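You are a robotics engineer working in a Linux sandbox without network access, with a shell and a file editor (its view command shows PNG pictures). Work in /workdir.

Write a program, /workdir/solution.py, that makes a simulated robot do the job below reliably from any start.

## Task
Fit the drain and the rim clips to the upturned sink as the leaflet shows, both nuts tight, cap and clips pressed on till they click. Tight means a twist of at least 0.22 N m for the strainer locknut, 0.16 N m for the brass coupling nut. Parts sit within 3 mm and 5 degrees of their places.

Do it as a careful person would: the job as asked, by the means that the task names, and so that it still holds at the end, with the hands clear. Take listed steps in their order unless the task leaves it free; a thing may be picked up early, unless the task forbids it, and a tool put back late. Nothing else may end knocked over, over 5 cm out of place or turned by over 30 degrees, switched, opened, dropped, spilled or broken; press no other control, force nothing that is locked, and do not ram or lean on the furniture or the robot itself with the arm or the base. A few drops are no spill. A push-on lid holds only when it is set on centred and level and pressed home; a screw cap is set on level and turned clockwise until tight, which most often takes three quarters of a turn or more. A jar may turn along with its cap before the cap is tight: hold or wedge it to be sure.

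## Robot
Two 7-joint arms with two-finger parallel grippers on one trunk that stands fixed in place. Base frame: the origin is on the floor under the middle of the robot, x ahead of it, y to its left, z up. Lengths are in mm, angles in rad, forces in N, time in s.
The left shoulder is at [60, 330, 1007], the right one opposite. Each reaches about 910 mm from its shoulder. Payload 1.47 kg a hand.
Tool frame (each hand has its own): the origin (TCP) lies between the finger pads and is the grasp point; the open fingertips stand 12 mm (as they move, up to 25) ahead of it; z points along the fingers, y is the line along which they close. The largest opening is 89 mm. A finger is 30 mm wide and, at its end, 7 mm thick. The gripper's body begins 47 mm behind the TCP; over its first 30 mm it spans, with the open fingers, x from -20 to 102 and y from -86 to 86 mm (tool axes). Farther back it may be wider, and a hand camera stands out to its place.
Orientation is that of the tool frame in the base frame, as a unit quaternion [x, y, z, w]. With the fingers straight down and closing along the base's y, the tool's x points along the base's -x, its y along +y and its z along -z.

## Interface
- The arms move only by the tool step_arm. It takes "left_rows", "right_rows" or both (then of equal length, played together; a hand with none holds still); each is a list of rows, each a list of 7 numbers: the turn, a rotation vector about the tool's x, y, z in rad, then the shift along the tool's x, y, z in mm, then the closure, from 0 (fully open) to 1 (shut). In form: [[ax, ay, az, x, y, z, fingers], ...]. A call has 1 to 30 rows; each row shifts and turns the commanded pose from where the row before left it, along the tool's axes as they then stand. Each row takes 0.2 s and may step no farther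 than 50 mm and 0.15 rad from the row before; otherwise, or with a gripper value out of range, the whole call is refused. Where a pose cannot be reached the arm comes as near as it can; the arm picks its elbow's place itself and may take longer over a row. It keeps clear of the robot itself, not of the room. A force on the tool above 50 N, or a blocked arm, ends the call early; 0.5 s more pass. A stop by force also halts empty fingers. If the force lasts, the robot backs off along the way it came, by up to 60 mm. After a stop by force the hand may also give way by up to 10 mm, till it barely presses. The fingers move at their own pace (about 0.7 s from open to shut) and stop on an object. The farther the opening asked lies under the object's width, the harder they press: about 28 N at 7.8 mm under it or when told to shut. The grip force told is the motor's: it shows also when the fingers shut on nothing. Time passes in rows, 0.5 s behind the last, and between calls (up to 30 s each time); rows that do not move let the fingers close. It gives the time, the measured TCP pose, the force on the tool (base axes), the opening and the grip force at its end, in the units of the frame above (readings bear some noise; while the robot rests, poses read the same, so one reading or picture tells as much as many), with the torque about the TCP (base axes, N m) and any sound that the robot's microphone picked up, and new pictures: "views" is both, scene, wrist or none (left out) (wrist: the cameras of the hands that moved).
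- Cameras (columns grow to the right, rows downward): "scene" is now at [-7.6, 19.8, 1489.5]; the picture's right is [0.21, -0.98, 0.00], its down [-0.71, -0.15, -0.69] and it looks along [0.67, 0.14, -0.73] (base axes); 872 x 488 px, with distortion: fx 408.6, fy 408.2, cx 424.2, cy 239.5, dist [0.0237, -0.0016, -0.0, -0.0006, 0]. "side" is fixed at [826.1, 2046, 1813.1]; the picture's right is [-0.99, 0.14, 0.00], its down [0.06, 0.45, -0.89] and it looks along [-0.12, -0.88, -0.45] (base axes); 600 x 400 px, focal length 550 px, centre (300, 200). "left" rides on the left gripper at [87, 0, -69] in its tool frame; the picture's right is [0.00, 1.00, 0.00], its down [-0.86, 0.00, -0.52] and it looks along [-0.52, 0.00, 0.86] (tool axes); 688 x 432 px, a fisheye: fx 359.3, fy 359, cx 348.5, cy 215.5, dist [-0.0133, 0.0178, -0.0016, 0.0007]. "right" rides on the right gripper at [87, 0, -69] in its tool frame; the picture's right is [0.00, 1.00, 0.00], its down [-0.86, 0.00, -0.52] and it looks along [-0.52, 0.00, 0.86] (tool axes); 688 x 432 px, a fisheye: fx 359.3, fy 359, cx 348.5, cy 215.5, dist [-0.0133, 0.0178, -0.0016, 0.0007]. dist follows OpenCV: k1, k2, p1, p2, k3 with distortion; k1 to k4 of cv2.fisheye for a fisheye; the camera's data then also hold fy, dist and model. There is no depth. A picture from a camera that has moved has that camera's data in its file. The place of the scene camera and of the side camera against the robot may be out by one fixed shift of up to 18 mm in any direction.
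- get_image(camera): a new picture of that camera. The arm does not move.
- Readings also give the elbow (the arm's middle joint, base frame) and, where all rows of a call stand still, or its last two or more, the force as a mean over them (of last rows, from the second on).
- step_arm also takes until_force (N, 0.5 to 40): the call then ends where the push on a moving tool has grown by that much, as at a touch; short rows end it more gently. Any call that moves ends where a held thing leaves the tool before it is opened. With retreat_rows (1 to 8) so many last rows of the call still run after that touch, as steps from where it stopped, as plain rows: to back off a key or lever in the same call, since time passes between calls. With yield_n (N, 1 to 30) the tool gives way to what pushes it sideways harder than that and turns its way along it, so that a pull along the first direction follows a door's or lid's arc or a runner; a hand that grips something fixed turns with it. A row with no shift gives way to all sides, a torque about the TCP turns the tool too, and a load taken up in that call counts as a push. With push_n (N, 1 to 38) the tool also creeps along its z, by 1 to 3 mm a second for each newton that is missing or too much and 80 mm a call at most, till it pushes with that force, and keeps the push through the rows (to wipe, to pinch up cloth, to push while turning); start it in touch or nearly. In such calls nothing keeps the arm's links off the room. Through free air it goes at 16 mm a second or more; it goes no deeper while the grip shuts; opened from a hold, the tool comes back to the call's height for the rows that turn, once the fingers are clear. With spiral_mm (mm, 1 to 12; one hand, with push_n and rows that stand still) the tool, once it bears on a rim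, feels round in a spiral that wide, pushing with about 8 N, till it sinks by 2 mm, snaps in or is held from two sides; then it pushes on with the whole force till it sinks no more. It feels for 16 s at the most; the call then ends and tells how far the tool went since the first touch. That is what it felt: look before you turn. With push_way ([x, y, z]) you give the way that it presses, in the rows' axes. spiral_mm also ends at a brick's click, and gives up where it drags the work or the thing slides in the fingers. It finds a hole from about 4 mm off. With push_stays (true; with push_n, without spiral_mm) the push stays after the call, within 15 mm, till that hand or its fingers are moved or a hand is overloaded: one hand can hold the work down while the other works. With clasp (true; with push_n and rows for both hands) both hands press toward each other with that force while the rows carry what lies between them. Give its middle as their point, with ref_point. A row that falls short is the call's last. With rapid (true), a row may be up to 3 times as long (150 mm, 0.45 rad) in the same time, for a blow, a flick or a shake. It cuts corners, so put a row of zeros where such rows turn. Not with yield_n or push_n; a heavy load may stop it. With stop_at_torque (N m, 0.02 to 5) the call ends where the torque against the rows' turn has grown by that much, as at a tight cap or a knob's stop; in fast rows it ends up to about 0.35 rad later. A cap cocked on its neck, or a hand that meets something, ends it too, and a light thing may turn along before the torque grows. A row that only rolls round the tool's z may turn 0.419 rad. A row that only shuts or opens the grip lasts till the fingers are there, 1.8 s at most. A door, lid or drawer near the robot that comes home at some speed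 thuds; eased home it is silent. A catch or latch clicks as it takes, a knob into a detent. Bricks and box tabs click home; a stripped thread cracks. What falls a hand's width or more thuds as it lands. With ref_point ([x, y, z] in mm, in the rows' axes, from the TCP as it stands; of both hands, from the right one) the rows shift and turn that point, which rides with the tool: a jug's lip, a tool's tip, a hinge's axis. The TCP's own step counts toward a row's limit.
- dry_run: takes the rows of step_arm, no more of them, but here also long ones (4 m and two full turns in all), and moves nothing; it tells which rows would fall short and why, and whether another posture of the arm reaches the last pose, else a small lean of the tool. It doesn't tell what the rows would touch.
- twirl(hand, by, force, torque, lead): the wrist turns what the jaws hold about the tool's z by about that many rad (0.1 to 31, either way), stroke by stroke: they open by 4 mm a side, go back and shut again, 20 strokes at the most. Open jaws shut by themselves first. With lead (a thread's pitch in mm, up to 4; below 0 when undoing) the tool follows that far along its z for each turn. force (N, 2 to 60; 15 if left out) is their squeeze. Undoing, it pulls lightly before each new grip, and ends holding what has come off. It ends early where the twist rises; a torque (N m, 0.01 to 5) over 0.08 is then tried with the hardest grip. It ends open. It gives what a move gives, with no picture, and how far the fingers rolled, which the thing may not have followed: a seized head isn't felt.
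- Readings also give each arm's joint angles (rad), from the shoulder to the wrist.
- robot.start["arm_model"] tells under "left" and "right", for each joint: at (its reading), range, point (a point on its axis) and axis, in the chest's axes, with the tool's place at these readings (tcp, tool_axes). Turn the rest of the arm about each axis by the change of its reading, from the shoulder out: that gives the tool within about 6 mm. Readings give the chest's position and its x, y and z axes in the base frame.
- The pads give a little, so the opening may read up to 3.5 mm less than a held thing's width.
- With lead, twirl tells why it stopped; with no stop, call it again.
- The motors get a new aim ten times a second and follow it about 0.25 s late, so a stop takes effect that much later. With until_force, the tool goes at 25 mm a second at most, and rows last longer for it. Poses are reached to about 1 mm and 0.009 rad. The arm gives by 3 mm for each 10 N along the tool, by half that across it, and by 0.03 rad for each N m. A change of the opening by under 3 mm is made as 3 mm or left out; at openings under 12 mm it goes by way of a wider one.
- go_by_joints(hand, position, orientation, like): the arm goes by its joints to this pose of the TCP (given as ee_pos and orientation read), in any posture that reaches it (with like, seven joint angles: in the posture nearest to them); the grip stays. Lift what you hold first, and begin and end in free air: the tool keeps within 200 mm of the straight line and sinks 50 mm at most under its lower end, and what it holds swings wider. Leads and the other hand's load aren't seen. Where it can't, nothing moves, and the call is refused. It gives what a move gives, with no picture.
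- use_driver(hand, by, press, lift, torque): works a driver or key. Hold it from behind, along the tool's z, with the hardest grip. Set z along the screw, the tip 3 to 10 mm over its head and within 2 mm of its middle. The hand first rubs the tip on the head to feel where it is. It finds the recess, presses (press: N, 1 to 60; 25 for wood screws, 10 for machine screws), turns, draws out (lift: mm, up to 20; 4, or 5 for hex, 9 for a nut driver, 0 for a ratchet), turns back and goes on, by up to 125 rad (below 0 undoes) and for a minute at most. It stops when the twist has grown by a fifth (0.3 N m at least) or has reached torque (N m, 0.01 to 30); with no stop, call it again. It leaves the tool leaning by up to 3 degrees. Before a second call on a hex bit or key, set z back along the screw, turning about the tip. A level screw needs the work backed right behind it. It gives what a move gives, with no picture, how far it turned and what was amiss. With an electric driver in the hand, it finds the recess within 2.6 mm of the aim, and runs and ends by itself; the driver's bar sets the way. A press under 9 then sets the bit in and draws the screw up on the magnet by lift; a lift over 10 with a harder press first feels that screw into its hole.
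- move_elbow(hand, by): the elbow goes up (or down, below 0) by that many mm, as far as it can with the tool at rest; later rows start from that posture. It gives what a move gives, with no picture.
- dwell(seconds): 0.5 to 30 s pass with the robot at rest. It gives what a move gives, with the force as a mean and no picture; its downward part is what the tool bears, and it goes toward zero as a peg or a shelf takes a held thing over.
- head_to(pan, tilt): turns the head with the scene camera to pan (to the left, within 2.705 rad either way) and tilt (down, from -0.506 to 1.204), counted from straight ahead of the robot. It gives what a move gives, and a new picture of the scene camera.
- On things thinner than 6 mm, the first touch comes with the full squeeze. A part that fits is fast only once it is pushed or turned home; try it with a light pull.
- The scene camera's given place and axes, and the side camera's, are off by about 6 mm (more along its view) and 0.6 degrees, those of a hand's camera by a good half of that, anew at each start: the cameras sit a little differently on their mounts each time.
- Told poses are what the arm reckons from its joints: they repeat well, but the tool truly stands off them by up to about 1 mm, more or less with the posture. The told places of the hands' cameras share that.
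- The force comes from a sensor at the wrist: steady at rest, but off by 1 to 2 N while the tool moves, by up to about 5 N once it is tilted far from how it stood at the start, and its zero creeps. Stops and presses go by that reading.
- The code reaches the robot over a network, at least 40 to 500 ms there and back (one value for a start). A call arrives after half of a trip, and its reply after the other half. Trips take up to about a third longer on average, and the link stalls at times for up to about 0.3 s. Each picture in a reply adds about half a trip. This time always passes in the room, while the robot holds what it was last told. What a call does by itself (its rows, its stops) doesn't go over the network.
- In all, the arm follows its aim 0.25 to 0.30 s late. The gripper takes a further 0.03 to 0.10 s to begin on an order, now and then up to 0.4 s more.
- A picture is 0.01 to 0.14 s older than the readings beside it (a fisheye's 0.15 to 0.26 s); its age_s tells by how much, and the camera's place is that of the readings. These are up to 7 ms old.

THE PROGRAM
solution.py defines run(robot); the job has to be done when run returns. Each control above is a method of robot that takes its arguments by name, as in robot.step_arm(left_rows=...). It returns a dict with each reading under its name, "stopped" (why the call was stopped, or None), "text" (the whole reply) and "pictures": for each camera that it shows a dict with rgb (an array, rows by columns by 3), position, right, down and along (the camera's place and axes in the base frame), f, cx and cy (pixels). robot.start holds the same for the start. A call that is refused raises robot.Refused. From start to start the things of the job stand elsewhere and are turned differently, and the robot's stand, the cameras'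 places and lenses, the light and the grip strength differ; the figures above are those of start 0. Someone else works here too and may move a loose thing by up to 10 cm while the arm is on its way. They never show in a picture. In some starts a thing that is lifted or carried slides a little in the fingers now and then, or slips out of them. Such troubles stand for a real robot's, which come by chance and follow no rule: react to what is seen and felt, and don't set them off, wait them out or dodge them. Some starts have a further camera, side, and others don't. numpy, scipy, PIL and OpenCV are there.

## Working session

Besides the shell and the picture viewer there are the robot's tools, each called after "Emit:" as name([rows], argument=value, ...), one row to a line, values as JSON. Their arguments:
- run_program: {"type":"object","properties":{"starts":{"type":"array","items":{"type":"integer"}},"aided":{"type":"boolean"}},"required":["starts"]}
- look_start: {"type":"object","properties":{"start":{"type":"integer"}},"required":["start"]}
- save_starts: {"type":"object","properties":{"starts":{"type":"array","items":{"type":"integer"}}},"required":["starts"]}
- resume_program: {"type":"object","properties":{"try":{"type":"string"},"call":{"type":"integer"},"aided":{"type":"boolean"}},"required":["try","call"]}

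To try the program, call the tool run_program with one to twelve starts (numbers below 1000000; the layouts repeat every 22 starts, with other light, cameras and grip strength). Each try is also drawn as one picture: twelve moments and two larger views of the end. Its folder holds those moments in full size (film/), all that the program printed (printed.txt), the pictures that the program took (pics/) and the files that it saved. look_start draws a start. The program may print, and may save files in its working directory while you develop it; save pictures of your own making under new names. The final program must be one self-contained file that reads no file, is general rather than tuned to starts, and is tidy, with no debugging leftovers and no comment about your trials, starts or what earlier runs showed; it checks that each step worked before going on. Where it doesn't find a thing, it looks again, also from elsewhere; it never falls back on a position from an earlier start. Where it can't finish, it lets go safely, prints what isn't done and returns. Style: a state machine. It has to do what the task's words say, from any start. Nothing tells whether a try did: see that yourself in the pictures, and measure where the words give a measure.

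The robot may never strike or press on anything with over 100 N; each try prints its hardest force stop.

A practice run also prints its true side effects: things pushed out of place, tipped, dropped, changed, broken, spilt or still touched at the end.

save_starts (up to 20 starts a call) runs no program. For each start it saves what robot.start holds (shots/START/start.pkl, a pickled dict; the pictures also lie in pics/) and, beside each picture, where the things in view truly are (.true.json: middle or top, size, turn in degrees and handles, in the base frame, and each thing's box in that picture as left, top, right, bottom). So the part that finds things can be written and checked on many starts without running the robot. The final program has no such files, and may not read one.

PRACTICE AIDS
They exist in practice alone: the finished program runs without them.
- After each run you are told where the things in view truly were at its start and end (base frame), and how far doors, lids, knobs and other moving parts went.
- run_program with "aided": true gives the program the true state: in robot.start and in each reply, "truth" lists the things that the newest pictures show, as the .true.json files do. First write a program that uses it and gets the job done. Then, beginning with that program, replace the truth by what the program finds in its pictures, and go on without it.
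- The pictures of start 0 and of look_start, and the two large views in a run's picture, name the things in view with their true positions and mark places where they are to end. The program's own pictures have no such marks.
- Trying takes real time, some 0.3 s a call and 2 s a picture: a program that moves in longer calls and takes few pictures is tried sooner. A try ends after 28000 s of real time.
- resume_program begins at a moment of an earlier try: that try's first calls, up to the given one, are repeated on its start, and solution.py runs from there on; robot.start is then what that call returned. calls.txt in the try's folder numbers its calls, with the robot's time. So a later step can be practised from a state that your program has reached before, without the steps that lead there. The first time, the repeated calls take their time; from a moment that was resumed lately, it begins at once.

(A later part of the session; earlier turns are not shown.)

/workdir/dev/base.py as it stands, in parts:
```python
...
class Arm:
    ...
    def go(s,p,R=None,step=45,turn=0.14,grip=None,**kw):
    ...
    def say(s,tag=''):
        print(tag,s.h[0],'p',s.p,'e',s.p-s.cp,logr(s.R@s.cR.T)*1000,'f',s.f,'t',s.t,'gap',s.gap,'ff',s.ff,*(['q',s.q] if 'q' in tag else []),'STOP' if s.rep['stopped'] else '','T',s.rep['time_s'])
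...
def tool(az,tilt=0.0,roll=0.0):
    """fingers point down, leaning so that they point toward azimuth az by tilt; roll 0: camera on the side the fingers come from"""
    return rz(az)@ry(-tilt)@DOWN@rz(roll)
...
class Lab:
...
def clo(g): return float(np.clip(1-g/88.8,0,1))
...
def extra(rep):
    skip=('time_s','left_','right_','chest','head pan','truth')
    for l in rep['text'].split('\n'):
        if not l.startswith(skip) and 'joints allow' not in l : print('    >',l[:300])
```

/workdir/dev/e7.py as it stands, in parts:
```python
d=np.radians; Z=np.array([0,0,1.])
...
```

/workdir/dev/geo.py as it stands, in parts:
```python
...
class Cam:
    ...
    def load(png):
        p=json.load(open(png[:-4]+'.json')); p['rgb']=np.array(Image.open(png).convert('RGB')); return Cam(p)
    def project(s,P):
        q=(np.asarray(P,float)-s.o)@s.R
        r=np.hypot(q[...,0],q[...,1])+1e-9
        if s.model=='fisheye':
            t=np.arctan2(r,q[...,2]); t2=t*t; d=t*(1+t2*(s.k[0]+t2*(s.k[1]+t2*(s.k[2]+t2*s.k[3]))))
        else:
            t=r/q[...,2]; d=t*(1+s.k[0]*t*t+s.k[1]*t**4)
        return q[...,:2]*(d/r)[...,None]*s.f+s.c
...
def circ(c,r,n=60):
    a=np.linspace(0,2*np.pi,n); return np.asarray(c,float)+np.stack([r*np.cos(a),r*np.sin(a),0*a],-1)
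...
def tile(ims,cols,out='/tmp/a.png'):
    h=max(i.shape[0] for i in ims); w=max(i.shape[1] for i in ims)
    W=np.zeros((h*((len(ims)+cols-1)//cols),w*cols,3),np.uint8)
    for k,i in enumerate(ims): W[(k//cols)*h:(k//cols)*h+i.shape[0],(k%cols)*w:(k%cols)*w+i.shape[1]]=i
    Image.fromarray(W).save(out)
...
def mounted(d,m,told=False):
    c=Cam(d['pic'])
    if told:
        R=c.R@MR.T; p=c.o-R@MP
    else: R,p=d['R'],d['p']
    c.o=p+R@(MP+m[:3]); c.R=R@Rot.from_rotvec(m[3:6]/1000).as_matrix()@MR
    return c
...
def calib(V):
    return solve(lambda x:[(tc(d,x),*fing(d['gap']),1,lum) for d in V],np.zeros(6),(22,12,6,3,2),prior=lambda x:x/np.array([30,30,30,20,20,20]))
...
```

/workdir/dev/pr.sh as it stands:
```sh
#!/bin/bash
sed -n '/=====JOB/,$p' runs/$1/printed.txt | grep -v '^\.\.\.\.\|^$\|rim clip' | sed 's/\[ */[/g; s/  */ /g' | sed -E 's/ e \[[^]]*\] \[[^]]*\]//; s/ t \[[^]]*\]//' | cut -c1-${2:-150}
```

```bash
cd /workdir; grep -m1 "row's line" runs/010_start0/printed.txt; for s in 1 2 8; do echo S$s; dev/pr.sh 010_start$s 110| grep -v "^pre\|^grip\|^stroke l\|truth flanged\|stopped in row" | sed -E 's/(press \[[^]]*\] \[[^]]*\]).*\]/\1/' | awk '/wind/{w++; if(w%3) next} {print}' | head -75; done
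```

```text
    > stopped in row 5 (left hand): the force on the tool changed by as much as was asked; the commanded pose now lies on the row's line, as far along as the tool got
S1
=====JOB
drain l p [710.6 129.9 945.2] f [-0.2 0. 0. ] gap 88.7 ff 0.0 T 26.5
over washer l p [711.6 130.7 931.8] f [0. 0.3 0.1] gap 32.9 ff 27.5 T 47.2
washer bottom 897.1147078706017 [1.8 0.6 926.2]
 > the left tool went since the first touch: [1.1, 0.0, -3.4]
spiral l p [712.6 130.3 922.7] f [-0.6 0.1 0.8] gap 32.9 ff 27.6 STOP T 64.0
washer bottom 893.6147078706017
washer on l p [710.2 130.3 944.6] f [-0.4 0.2 0.1] gap 50.0 ff 0.1 T 68.2
washer r p [702.4 121.9 977.2] f [0.4 -0.3 -0.1] gap 88.7 ff 0.0 T 76.4
over tail r p [705.6 122.6 970.4] f [0.2 -0.3 -0.4] gap 37.6 ff 27.8 T 96.2
 truth chrome tailpiece [714.0, 130.0, 948.0] -105.0 0 [910.0, 985.0]
tail bottom [-0.14 0.46 906.1 ]
 press [0. 0. 0.] [-0.4 -0.6 2.9] 
 press [-0.1 0.1 0. ] [-1.5 -1.4 5.5] 
 press [-0.1 0.1 -0.1] [-1.4 -0.6 8. ] 
 press [-0.5 0. -0.2] [-1.1 -0.9 10.6] 
 press [0.1 0. -2. ] [-1.6 -0.4 11.3] 
 press [-0.2 -0.3 -2.3] [-1.8 -0.6 13.7] 
 press [-0.3 0.1 -4.4] [-0.9 -1. 13.9] 
 press [-0.5 0.1 -7.6] [0.3 0.8 13.7] 
 press [-0.4 0.1 -7.6] [-1.9 -0.8 16.3] 
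 press [-0.4 0.1 -7.7] [-3. -1.5 19. ] 
 press [-0.4 0.2 -7.7] [-1.9 0.3 20.8] 
 press [-0.5 0.1 -7.8] [-2.4 -1. 23.4] 
 press [-0.4 0. -8. ] [-1.9 -0.7 25.9] 
 press [-1.1 -0.4 -20.9] [-0.6 0.3 17.5] 
tail bottom [-1.54 -0.14 885.3 ]
tail on r p [704.1 121.7 944.6] f [-0.1 -0.2 -0.1] gap 61.6 ff 0.0 T 118.6
 truth chrome tailpiece [713.0, 130.0, 935.0] -102.0 0 [898.0, 973.0]
over brass r p [704.5 122.4 1005.4] f [0.3 -0.3 -0.9] gap 54.3 ff 28.6 T 141.7
 truth chrome tailpiece [713.0, 130.0, 935.0] -102.0 0 [898.0, 973.0]
 truth brass coupling nut [714.0, 130.0, 987.0] -105.0 0 [978.0, 995.0]
nut bottom [-0.14 0.86 960.6 ]
 > the right tool went since the first touch: [-1.0, -2.8, -62.1]
nut bottom [-1.24 -2.14 898.2 ]
brass on r p [703.8 120. 923.7] f [0.4 -0.4 0.3] gap 74.9 ff 0.0 T 158.3
 truth brass coupling nut [712.0, 129.0, 904.0] -93.0 0 [895.0, 912.0]
jgo l p [623.5 162.7 960.4] f [1.1 2.2 -1.1] gap 88.7 ff 0.1 T 166.0
stroked l p [703. 133.3 904.3] f [0.6 2. -0.9] gap 68.4 ff 0.0 T 310.1
 truth brass coupling nut [711.0, 130.0, 895.0] -88.0 0 [886.0, 903.0]
 wind -0.082 torque 0.29 [0.4 -1.9 0.1] 54.7 25.3 
 wind -0.167 torque 0.47 [3.4 0.4 0.2] 54.7 25.0 
 wind -0.261 torque 0.39 [1.8 0.9 0.4] 54.3 23.8 
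 wind -0.338 torque 0.59 [1.4 0.7 0. ] 54.0 23.0 
 wind -0.429 torque 0.56 [-0.1 -0.8 0.4] 54.7 24.4 
 wind -0.522 torque 0.72 [-2.1 -1.4 0.5] 54.7 25.1 
 wind -0.613 torque 0.57 [0.1 -1.6 0.4] 54.3 24.9 
brass done l p [674.1 185.6 940. ] f [0.9 2.4 -0.8] gap 67.6 ff 0.1 T 344.7
 truth brass coupling nut [711.0, 131.0, 895.0] -94.0 0 [886.0, 903.0]
over cap r p [705.4 121.2 1005.6] f [0.4 -0.4 0.1] gap 44.5 ff 27.8 T 365.2
 truth chrome tailpiece [711.0, 131.0, 935.0] -105.0 0 [898.0, 973.0]
 truth pipe dust cap [715.0, 129.0, 989.0] -105.0 0 [980.0, 997.0]
cap bottom [0.36 -0.14 973.1 ]
 press [0.1 -0.1 -0.1] [-0.2 -0.4 3.3] 
 press [-0.1 -0.1 -0.1] [-0.1 -0.7 5.9] 
 press [-0.2 0.1 -0.2] [-0.1 -1. 8.6] 
 press [0. 0.2 -0.2] [-0.5 -0.7 11.3] 
 press [-0.1 0.5 -0.2] [0.3 0.1 13.6] 
 press [-0.2 0.7 -0.2] [-0.4 -0.1 16.1] 
 press [0. 1. -0.1] [0.1 0.7 18.5] 
 press [0. 0.9 -0.2] [-0.7 0.8 21.2] 
 press [-0.1 0.7 -0.2] [-0.5 0.7 24.6] 
 press [0.2 1. -2.2] [-0.6 1. 25.4] 
 press [-0.4 1.2 -8.7] [-0.1 1.8 21.9] 
 press [-0.5 1. -10.4] [-0.6 2.3 22.8] 
 press [-0.5 0.7 -15.8] [-0.4 2.5 19.9] 
 press [-0.1 1. -18.1] [-2.1 0.8 21.4] 
 press [-0.5 1. -24.3] [0.3 3.5 17.7] 
 press [-0.5 0.7 -27.8] [0.4 3.4 18.1] 
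 press [0.3 1.2 -28.2] [-2.4 1.4 19.6] 
 press [0.3 1.1 -28.6] [-0.2 2.4 22.3] 
 press [0.7 0.9 -28.8] [-0.9 2.2 24.7] 
 press [1. 0.9 -29. ] [0.1 1.7 26.9] 
cap bottom [1.46 0.66 944.4 ]
cap on r p [706.5 122.5 969.5] f [0.5 -0.7 0.1] gap 65.2 ff 0.0 T 394.5
S2
=====JOB
drain l p [710.3 130. 944.9] f [0.2 -0.3 0.1] gap 88.9 ff 0.0 T 64.5
over washer l p [709.2 130.6 931.7] f [0.2 0.6 -0.1] gap 32.8 ff 28.1 T 85.0
washer bottom 897.0147078706017 [-0.6 1.1 926.1]
 feel [-1.1 0.4 4.9] [0.05 0.13 -0.01] arm [-26.53 10.2 ] 896.9147078706017
washer bottom 893.9147078706017 [0.8 0.3 923. ]
washer bottom 893.9147078706017
washer on l p [709.1 130.7 945. ] f [0.4 0.1 0. ] gap 49.9 ff 0.1 T 100.2
washer r p [702.6 122.1 976.4] f [0. 0.1 0.1] gap 88.9 ff 0.1 T 107.3
over tail r p [703.5 122.4 970.5] f [-0.2 0. -0.4] gap 37.6 ff 27.7 T 129.6
 truth chrome tailpiece [711.0, 130.0, 949.0] -139.0 0 [911.0, 986.0]
tail bottom [1.46 0.56 906. ]
 press [0. 0. 0.] [-0.4 -0.3 2.6] 
 press [0. 0. 0.] [-1.2 -0.8 5.2] 
 press [0.1 0.3 -0.1] [-0.4 -0.3 7.6] 
 press [0. 0.2 -0.1] [-0.5 -0.1 10.2] 
 press [0. 0.1 -0.2] [-1. -0.4 12.6] 
 press [0.1 0.3 -0.2] [-0.1 0.2 15.3] 
 press [0.5 0.4 -0.4] [0.1 -0.2 17.6] 
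 press [0.2 0.3 -0.4] [0.5 0.6 20.1] 
 press [0.5 0.6 -0.7] [0.4 0.4 22.7] 
 press [0.9 0.7 -1.8] [0.6 1.4 23.5] 
 press [0.6 0.1 -6.4] [0.8 0.7 22.5] 
 press [0. 0.1 -9.3] [0.3 0. 22.9] 
 press [0.4 0.5 -12.9] [-0.7 -1.2 22.2] 
tail bottom [2.26 1.06 893.4 ]
tail on r p [703.9 123.3 952.4] f [-0.1 0.3 0.3] gap 61.6 ff 0.0 T 150.9
 truth chrome tailpiece [713.0, 130.0, 943.0] -144.0 3 [904.0, 982.0]
S8
=====JOB
drain l p [710.4 79.6 944. ] f [-0.2 -0.2 -0.1] gap 88.8 ff 0.1 T 54.0
over washer l p [710.1 78.4 932.4] f [-0.4 0. 0.4] gap 32.7 ff 28.1 T 71.2
washer bottom 896.8147078706016 [-0.5 -1.9 925.9]
 > the left tool went since the first touch: [-2.1, 0.8, -3.9]
spiral l p [707.8 79. 921.8] f [0.3 -0.4 0.5] gap 32.7 ff 28.2 STOP T 84.2
washer bottom 892.7147078706016
washer on l p [710.1 80.2 944.9] f [-0.2 -0.3 0.1] gap 50.1 ff 0.0 T 87.4
washer r p [702.3 71.9 976. ] f [-0.7 -0.5 -0.4] gap 88.8 ff 0.0 T 92.9
over tail r p [698.3 72.8 970.1] f [-0.4 -0.1 -0.5] gap 26.1 ff 0.1 T 110.4
 truth chrome tailpiece [671.0, -162.0, 772.0] -102.0 91 [743.0, 801.0]
tail bottom [-1.34 1.76 896.7 ]
 press [0. -0.1 -2.9] [0.1 0.1 0.1] 
 press [-0.2 0. -6.3] [-0.1 0. 0. ] 
 press [0.1 0. -9.3] [0. -0.2 0.2] 
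 press [0. 0. -12.5] [0.2 0. -0.1] 
tail bottom [-1.34 1.86 884.2 ]
tail on r p [697.7 72.9 943.8] f [-0.4 -0.3 -0.3] gap 62.1 ff 0.0 T 119.1
 truth chrome tailpiece [671.0, -162.0, 772.0] -102.0 91 [743.0, 801.0]
```

```bash
cd /workdir; grep -n "" runs/010_start8/calls.txt | sed -n '58,70p' | cut -c1-120; grep -A3 "pre chrome" runs/010_start8/printed.txt | cut -c1-170; ls runs/010_start8/film; python3 - <<'E'
import sys,pickle,glob; sys.path.insert(0,'dev')
from geo import *
D=pickle.load(open('runs/010_start8/pics.pkl','rb')); print([d['tag'] for d in D])
E
```

```text
58:58 100.3 s step_arm
59:59 101.5 s step_arm
60:60 103.3 s step_arm
61:61 106.0 s step_arm
62:62 107.6 s step_arm
63:63 108.4 s step_arm
64:64 109.2 s step_arm
65:65 110.4 s step_arm
66:66 112.6 s step_arm
67:67 113.4 s step_arm
68:68 114.2 s step_arm
69:69 115.1 s step_arm
70:70 115.9 s step_arm
pre chrome r p [ 713.2 -218.8  834.2] e [ 0.31 -0.3   0.2 ] [-5.   -1.71 -3.48] f [-0.2 -0.3 -0.4] t [0.1  0.02 0.  ] gap 62.1 ff 0.0  T 99.1
grip r p [ 733.  -185.2  811.9] e [ 0.63 -0.45  0.4 ] [-5.   -1.71 -3.48] f [-0.3  0.2 -0.2] t [ 0.1   0.03 -0.03] gap 38.1 ff 27.3  T 101.5
over tail r p [698.3  72.8 970.1] e [ 0.82  0.52 -0.7 ] [-4.21 -1.97 -1.18] f [-0.4 -0.1 -0.5] t [ 0.09  0.   -0.05] gap 26.1 ff 0.1  T 110.4
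    truth flanged tailpiece washer [707.0, 79.0, 900.0] -89.0 0 [894.0, 906.0]
00_0s.png
01_13s.png
02_25s.png
03_31s.png
04_43s.png
05_56s.png
06_68s.png
07_84s.png
08_95s.png
09_100s.png
10_113s.png
11_122s.png
['survey', 'survey', 'survey', 'survey', 'clip', 'clip', 'clip', 'clip', 'clip', 'clip', 'clip', 'clip', 'drain', 'pre washer', 'over washer', 'washer on', 'washer', 'pre chrome', 'over tail', 'tail on']
```

View /workdir/runs/010_start8/film.png

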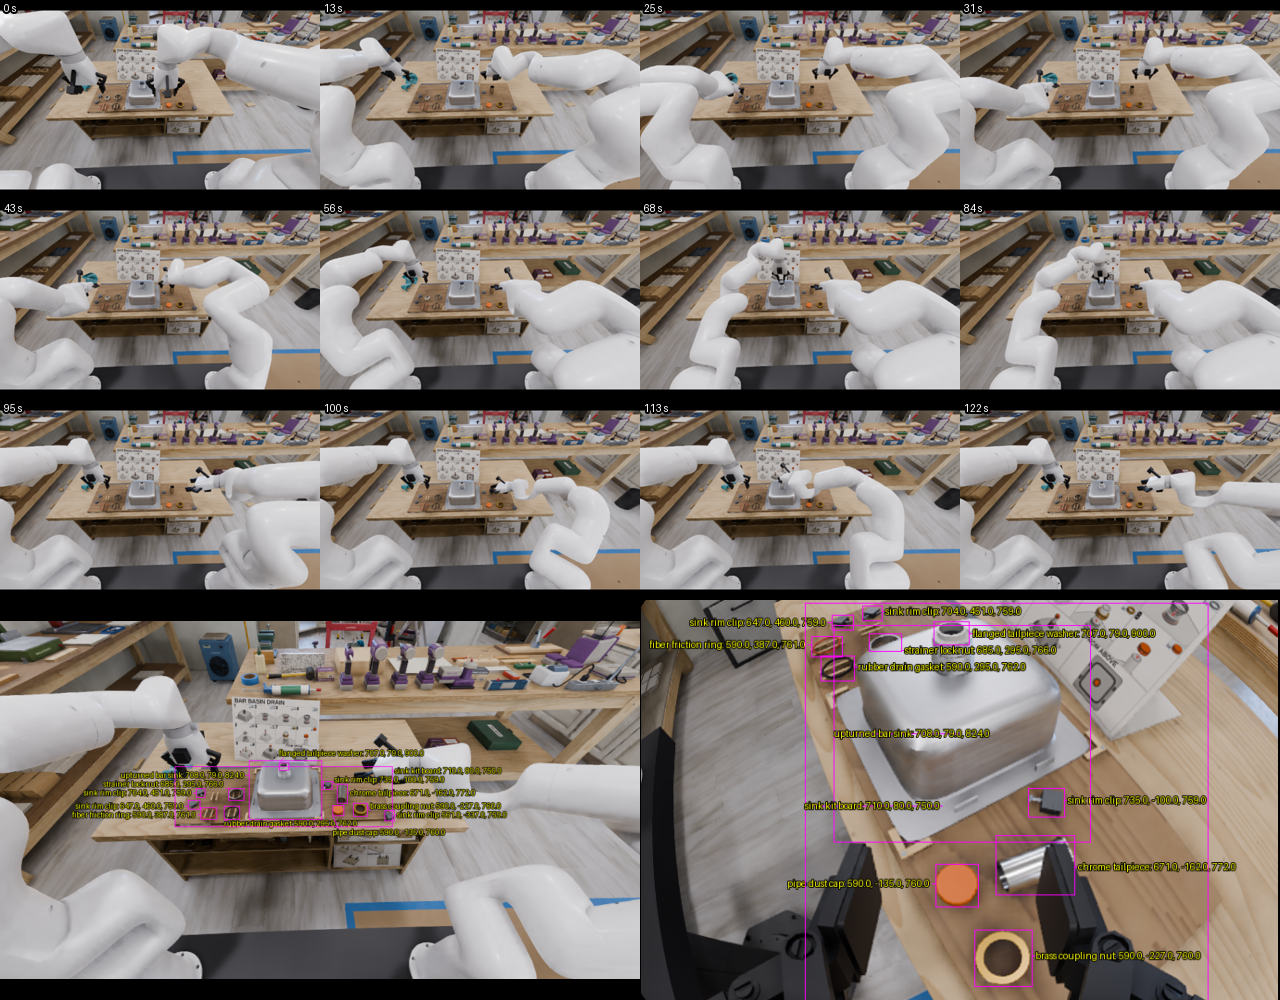

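```bash
cd /workdir; python3 - <<'E'
import sys,pickle,glob; sys.path.insert(0,'dev')
from geo import *
ims=[]
for s in (0,2,3,5,8,13,18,21):
    D=pickle.load(open(f'runs/010_start{s}/pics.pkl','rb'))
    ims+= [D[0]['pic']['rgb'][20:400,90:610],D[1]['pic']['rgb'][20:400,90:610]]
tile([cv2.resize(i,None,fx=0.8,fy=0.8,interpolation=cv2.INTER_AREA) for i in ims],4)
E
```

```text
(no output)
```

View /tmp/a.png

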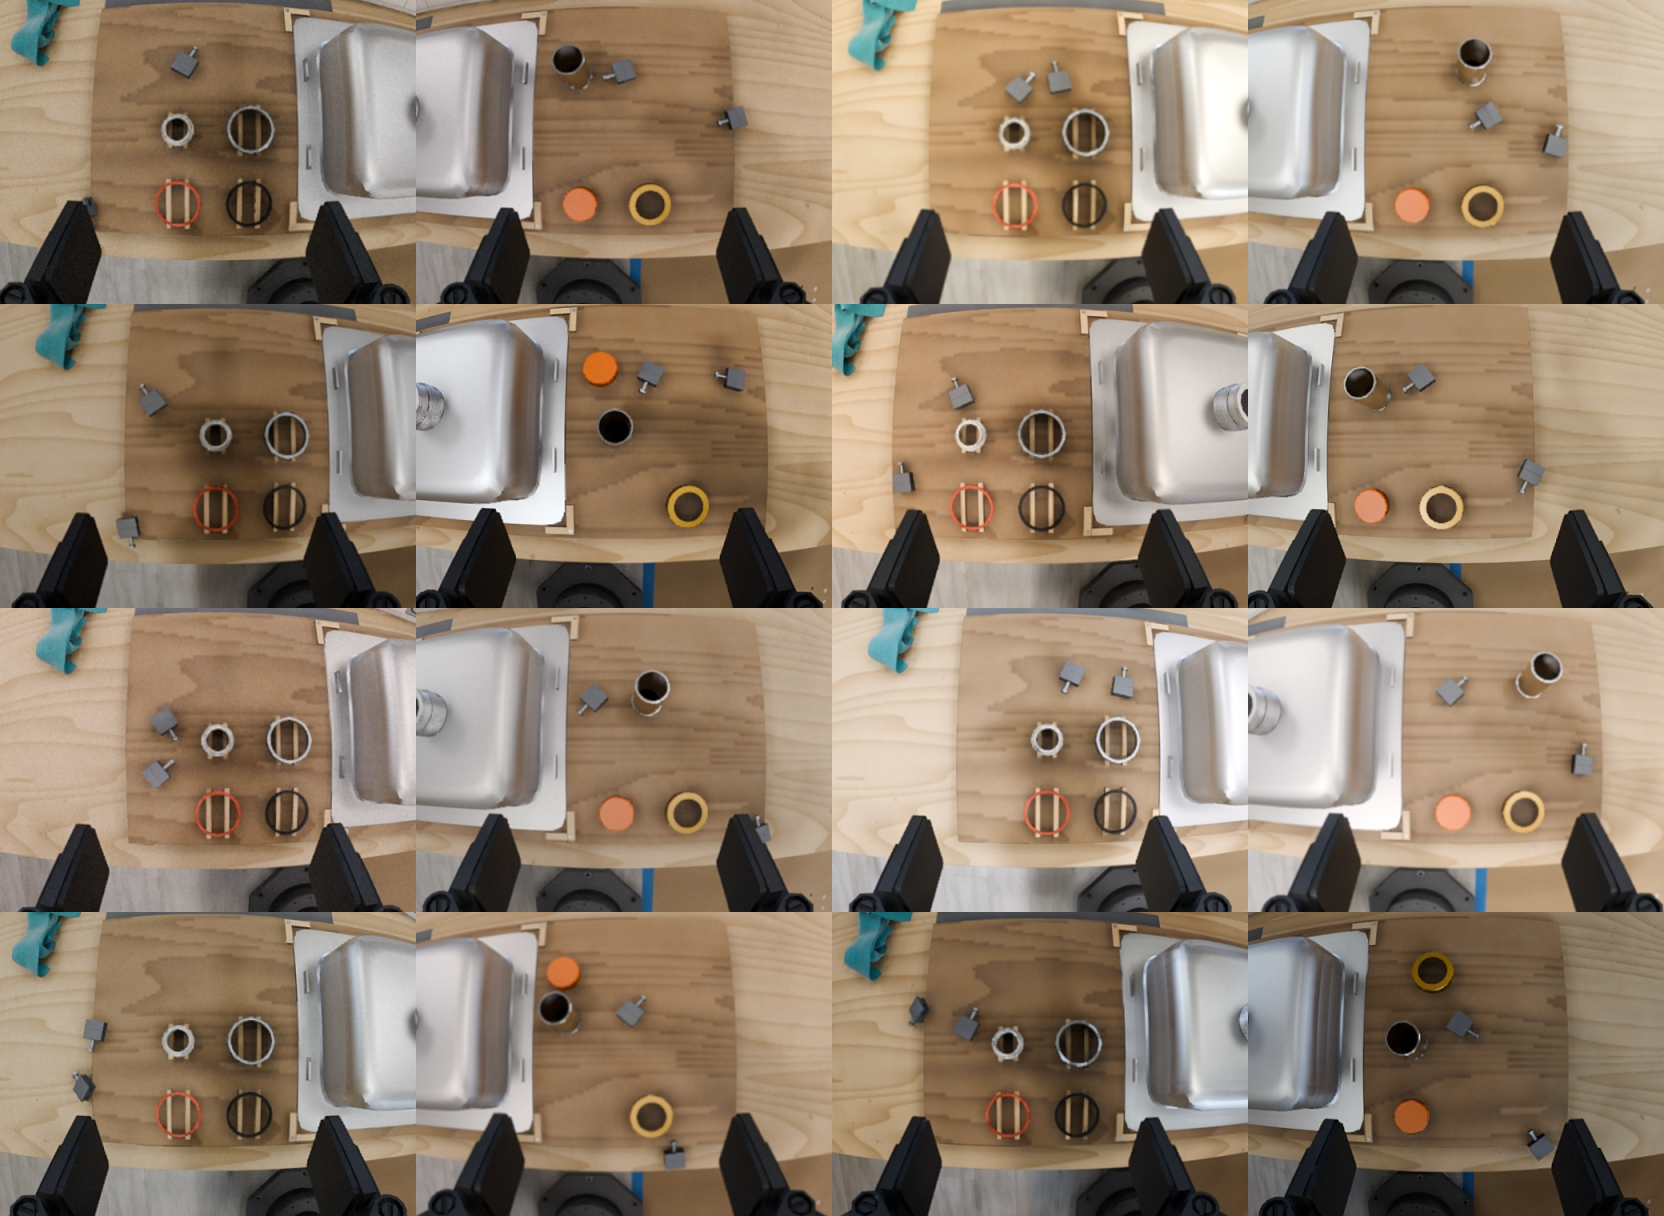

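```bash
cd /workdir; for s in 7 15; do sed -n '/=====JOB/,$p' runs/010_start$s/printed.txt | grep -v '^\.\.\.\.\|^$' | sed 's/\[ */[/g; s/  */ /g' | sed -E 's/ e \[[^]]*\] \[[^]]*\]//; s/ t \[[^]]*\]//' | awk '/press/{w++; if(w%4) next} {print}' | cut -c1-120; done; cat > dev/e8.py <<'E'
def run(robot):
    B=Lab(robot); R=B.R; R.grip=clo(26); print(robot.start['text'][:200]); R.say('start')
    R.go(R.cp*[1,1,0]+[0,0,1020]); R.say('lift'); extra(R.rep)
    R.go([700,70,995],tool(np.radians(45),np.radians(60),np.pi)); R.say('carry'); extra(R.rep)
E
cat dev/base.py dev/e8.py > solution.py
```

```text
=====JOB
jgo r p [600.4 -259.7 949.6] f [0.2 -0.1 -0.1] gap 88.8 ff 0.0 T 49.8
held r p [685.3 -200.8 781.1] f [0. 0.1 -0.2] gap 28.0 ff 28.2 T 61.1
near tab r p [767.5 -47. 829. ] f [-0.1 0. -0.2] gap 28.0 ff 27.7 T 66.9
over tab r p [771.1 -24.7 817.6] f [-3.8 0.6 35.8] gap 28.0 ff 28.5 T 70.7
 bottom [775.53 0.1 788.81]
 bottom [770.33 9.6 784.01]
 bottom [771.13 3.7 783.61]
 bottom [771.13 2.2 775.01]
 bottom [770.03 1.3 772.41]
left r p [768.3 -23. 852. ] f [0.1 -0.2 0.2] gap 45.2 ff 0.1 T 85.2
 truth sink rim clip [773.0, -5.0, 776.0] -89.0 0 [755.0, 797.0]
tips r p [766.8 -6.6 831.7] f [0.1 0.1 -0.3] gap 0.0 ff 20.4 T 92.8
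top [770.43 -4.26 796.44]
 press [0. -0.1 -0.2] [-2.9 -1. 11.3] [-1.56 -0.74 -12. ] [2.79 -7.71 -0.31] 
 press [0. 0. -0.4] [-4. -1.8 22.2] [-4.37 -1.56 -24. ] [2.79 -7.71 -0.31] 
 press [0.7 0.1 0.1] [-0.3 -0.3 1.9] [0.7 0.1 0.1] [2.37 -10.6 3.62] 
end r p [766.6 -7.6 869.3] f [0.2 0. 0.1] gap 88.8 ff 0.1 T 111.6
 truth sink rim clip [773.0, -5.0, 776.0] -89.0 0 [755.0, 797.0]
 truth upturned bar sink [710.0, 130.0, 824.0] -90.0 0 [752.0, 897.0]
=====JOB
jgo r p [600.3 -260.3 950.3] f [-0.1 0.1 -0.2] gap 88.9 ff 0.0 T 52.0
held r p [685. -199.9 780.8] f [0.1 -0.1 0.1] gap 27.9 ff 27.7 T 62.5
near tab r p [767.4 -46.7 829.3] f [0. 0. -0.3] gap 27.9 ff 28.0 T 68.5
over tab r p [769.1 -26.8 812. ] f [4.4 -1.3 25.8] gap 27.9 ff 27.9 T 72.2
 bottom [768.03 -3.2 755.71]
 press [0.9 0. -0.6] [-0.7 -0.6 11.3] [-2.34 -0.23 -12. ] [1.96 -4.4 -0.82] 
 press [0.7 0. -0.9] [0.5 -0.9 21.9] [-5.57 -0.89 -24. ] [0.71 -3.21 -0.16] 
 press [1.4 -0.4 -2.8] [5.1 0.6 29.8] [-8.5 -1.51 -36. ] [-6.59 15.16 -9.5 ] snap
left r p [766.6 -27.5 832. ] f [0. 0. -0.1] gap 44.9 ff 0.0 T 88.7
 truth sink rim clip [768.0, -5.0, 776.0] -90.0 0 [755.0, 797.0]
end r p [765.9 -27.5 876.6] f [-0.2 0.1 -0.1] gap 88.9 ff 0.0 T 93.7
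 truth sink rim clip [768.0, -5.0, 776.0] -90.0 0 [755.0, 797.0]
 truth upturned bar sink [709.0, 131.0, 824.0] -90.0 0 [752.0, 897.0]
```

Emit:
resume_program(try="010_start8", call=59, aided=true)

```text
start 8: the program ran to its end; ended at 106 s after 2 calls; force stops 0; side effects: none; picture: runs/011_start8/film.png
truly, at the start (base frame, mm): rubber drain gasket middle [590.0, 295.0, 762.0], turned -90.0 degrees; fiber friction ring middle [590.0, 387.0, 761.0], turned -90.0 degrees; flanged tailpiece washer middle [685.0, 387.0, 766.0], turned -90.0 degrees; chrome tailpiece middle [738.0, -175.0, 789.0], turned -33.0 degrees; strainer locknut middle [685.0, 295.0, 766.0], turned -90.0 degrees; brass coupling nut middle [590.0, -227.0, 760.0], turned -90.0 degrees; pipe dust cap middle [590.0, -135.0, 760.0], turned -90.0 degrees; sink rim clip middle [647.0, 460.0, 759.0], turned -51.0 degrees; sink rim clip middle [704.0, 451.0, 759.0], turned -147.0 degrees; sink rim clip middle [561.0, -337.0, 759.0], turned -4.0 degrees; sink rim clip middle [735.0, -100.0, 759.0], turned 138.0 degrees
truly, at the end (base frame, mm): rubber drain gasket middle [590.0, 295.0, 762.0], turned -90.0 degrees; fiber friction ring middle [590.0, 387.0, 761.0], turned -90.0 degrees; flanged tailpiece washer middle [707.0, 79.0, 900.0], turned -89.0 degrees; chrome tailpiece middle [798.0, -209.0, 772.0], turned -122.0 degrees; strainer locknut middle [685.0, 295.0, 766.0], turned -90.0 degrees; brass coupling nut middle [590.0, -227.0, 760.0], turned -90.0 degrees; pipe dust cap middle [590.0, -135.0, 760.0], turned -90.0 degrees; sink rim clip middle [647.0, 460.0, 759.0], turned -51.0 degrees; sink rim clip middle [704.0, 451.0, 759.0], turned -147.0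 degrees; sink rim clip middle [561.0, -337.0, 759.0], turned -4.0 degrees; sink rim clip middle [735.0, -100.0, 759.0], turned 138.0 degrees; upturned bar sink middle [708.0, 79.0, 824.0], turned -90.0 degrees; sink kit board middle [710.0, 80.0, 750.0], turned -90.0 degrees; sink leaflet middle [1020.0, 133.0, 873.0], turned -97.0 degrees
time_s: 101.5
left_ee_pos: [560.1, 330.2, 1000.1]
left_orientation: [1.0, -0.001, -0.001, 0.002]
left_contact_force: [-0.5, -0.1, -0.2]
left_mean force: [-0.4, -0.12, -0.14]
left_wrist_torque: [0.02, 
start r p [ 732.9 -185.2  811.9] e [0. 0. 0.] [0. 0. 0.] f [-0.3  0.2 -0.2] t [ 0.1   0.03 -0.03] gap 38.1 ff 27.7  T 101.5
lift r p [ 733.5 -185.8 1021. ] e [0. 0. 0.] [0. 0. 0.] f [-0.4 -0.2 -0.4] t [ 0.1   0.   -0.03] gap 26.1 ff 0.0 STOP T 103.3
    > heard: thud
    > stopped in row 5 (right hand): the held thing left the tool; the commanded pose is now the measured one
carry r p [700.5  68.6 995. ] e [ 0.5 -1.4  0. ] [ 4.04  1.45 -0.68] f [-0.6 -0.1 -0.6] t [ 0.1  -0.02 -0.06] gap 26.1 ff 0.0  T 105.9
```

```bash
cd /workdir; cat > /tmp/c.py <<'E'
import sys,pickle,glob; sys.path.insert(0,'dev')
from geo import *
S={}
spec={'gasket':(28,4),'fiber':(28,2),'locknut':(27,13),'washer':(17,8),'chrome':(18,75),'brass':(23,17),'cap':(12,17),'clip':(5,14)}
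M={}
for f in sorted(glob.glob('runs/010_start*/pics.pkl')):
    D=pickle.load(open(f,'rb'))
    for h in('left','right'):
        d=[d for d in D if d['hand']==h][0]; M[f,h]=calib([d])[0]
    for d in D:
        if d['tag'] not in('survey','clip'): continue
        c=mounted(d,M[f,d['hand']]); L=np.log(cv2.GaussianBlur(c.rgb.astype(np.float32),(0,0),0.7)+12)
        F=np.dstack([L.mean(2),L[...,0]-L[...,1],L[...,1]-L[...,2]]); warm=(F[...,1]>0.08)&(F[...,2]>0.08)&(F[...,0]>4.2)
        ref=np.median(F[warm],0); S.setdefault('ref',[]).append(ref)
        def add(n,P):
            uv=c.project(P).astype(np.float32)
            if uv[:,1].max()>280 or uv.min()<3 or uv[:,0].max()>680: return
            v=cv2.remap(F,uv[None,:,0],uv[None,:,1],cv2.INTER_LINEAR)[0]; v=np.median(v,0); S.setdefault(n,[]).append([v[0]-ref[0],v[1]-ref[1],v[2]-ref[2]])
        for o in d['rep']['truth']:
            for n,(r,h) in spec.items():
                if n in o['name'] and (n!='clip' or o['tilt']==90): add(n,circ([*o['centre'][:2],o['foot_top_z'][0]+h],r,24))
            if 'bar sink' in o['name']:
                cy=o['centre'][1]
                for sg in(1,-1):
                    add('flange',circ([710,cy+sg*140,755],3,8)); add('table',circ([700,cy+sg*480,740],10,8)); add('board',circ([830,cy+sg*380,752],5,8)); add('shadow',circ([638,cy+215,752],3,8)); add('rail',circ([590,cy+227,760],1,8))
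pickle.dump(M,open('dev/mounts.pkl','wb'))
for n,v in S.items():
    v=np.array(v); print(f'{n:8s}{len(v):4d}',*[np.percentile(v[:,k],[1,20,50,80,99]) for k in range(3)])
print(np.array(list(M.values())).std(0),np.abs(np.array(list(M.values()))).max(0))
E
python3 /tmp/c.py
```

```text
ref      128 [4.51 4.7  4.82 4.95 5.15] [0.14 0.17 0.19 0.22 0.25] [0.17 0.24 0.27 0.3  0.36]
washer    44 [-0.01  0.18  0.28  0.36  0.58] [-0.23 -0.17 -0.15 -0.13 -0.1 ] [-0.32 -0.25 -0.23 -0.2  -0.16]
locknut   37 [-0.33 -0.03  0.14  0.2   0.4 ] [-0.21 -0.19 -0.17 -0.14 -0.08] [-0.31 -0.28 -0.25 -0.19 -0.12]
clip     189 [-0.39 -0.18 -0.1  -0.04  0.09] [-0.25 -0.22 -0.2  -0.18 -0.14] [-0.38 -0.33 -0.3  -0.26 -0.19]
flange   136 [-1.15  0.12  0.27  0.39  0.69] [-0.25 -0.21 -0.18 -0.16  0.07] [-0.37 -0.3  -0.27 -0.22  0.09]
table    104 [0.14 0.24 0.32 0.38 0.46] [-0.11 -0.1  -0.08 -0.06 -0.04] [-0.16 -0.12 -0.1  -0.08 -0.04]
board     76 [-0.7  -0.07 -0.01  0.04  0.1 ] [-0.06  0.    0.01  0.03  0.08] [-0.1  -0.01  0.01  0.02  0.08]
shadow    86 [-0.63 -0.45 -0.19 -0.07  0.34] [-0.22 -0.03  0.05  0.07  0.11] [-0.31 -0.09  0.03  0.06  0.16]
rail      76 [-0.33 -0.05  0.18  0.39  0.47] [-0.07 -0.06 -0.04 -0.02  0.04] [-0.12 -0.09 -0.05  0.01  0.11]
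gasket    22 [-1.31 -1.11 -0.94 -0.79 -0.57] [-0.11 -0.05 -0.02  0.02  0.07] [-0.25 -0.15 -0.1   0.01  0.08]
chrome    41 [-0.32 -0.13  0.01  0.27  0.54] [-0.22 -0.19 -0.13 -0.1  -0.06] [-0.31 -0.26 -0.22 -0.17 -0.11]
fiber     16 [-0.42 -0.33 -0.27 -0.2  -0.11] [0.36 0.53 0.56 0.61 0.65] [0.02 0.06 0.09 0.14 0.17]
brass     27 [-0.6  -0.3   0.14  0.36  0.59] [-0.1  -0.02  0.02  0.09  0.12] [-0.14  0.03  0.32  0.97  1.42]
cap       35 [-0.5  -0.17 -0.04  0.06  0.37] [-0.05  0.3   0.37  0.42  0.54] [-0.17  0.12  0.37  0.67  1.33]
[2.8  1.94 3.52 4.02 4.57 3.82] [ 5.62  3.86  7.03  9.96  9.13 10.96]
```

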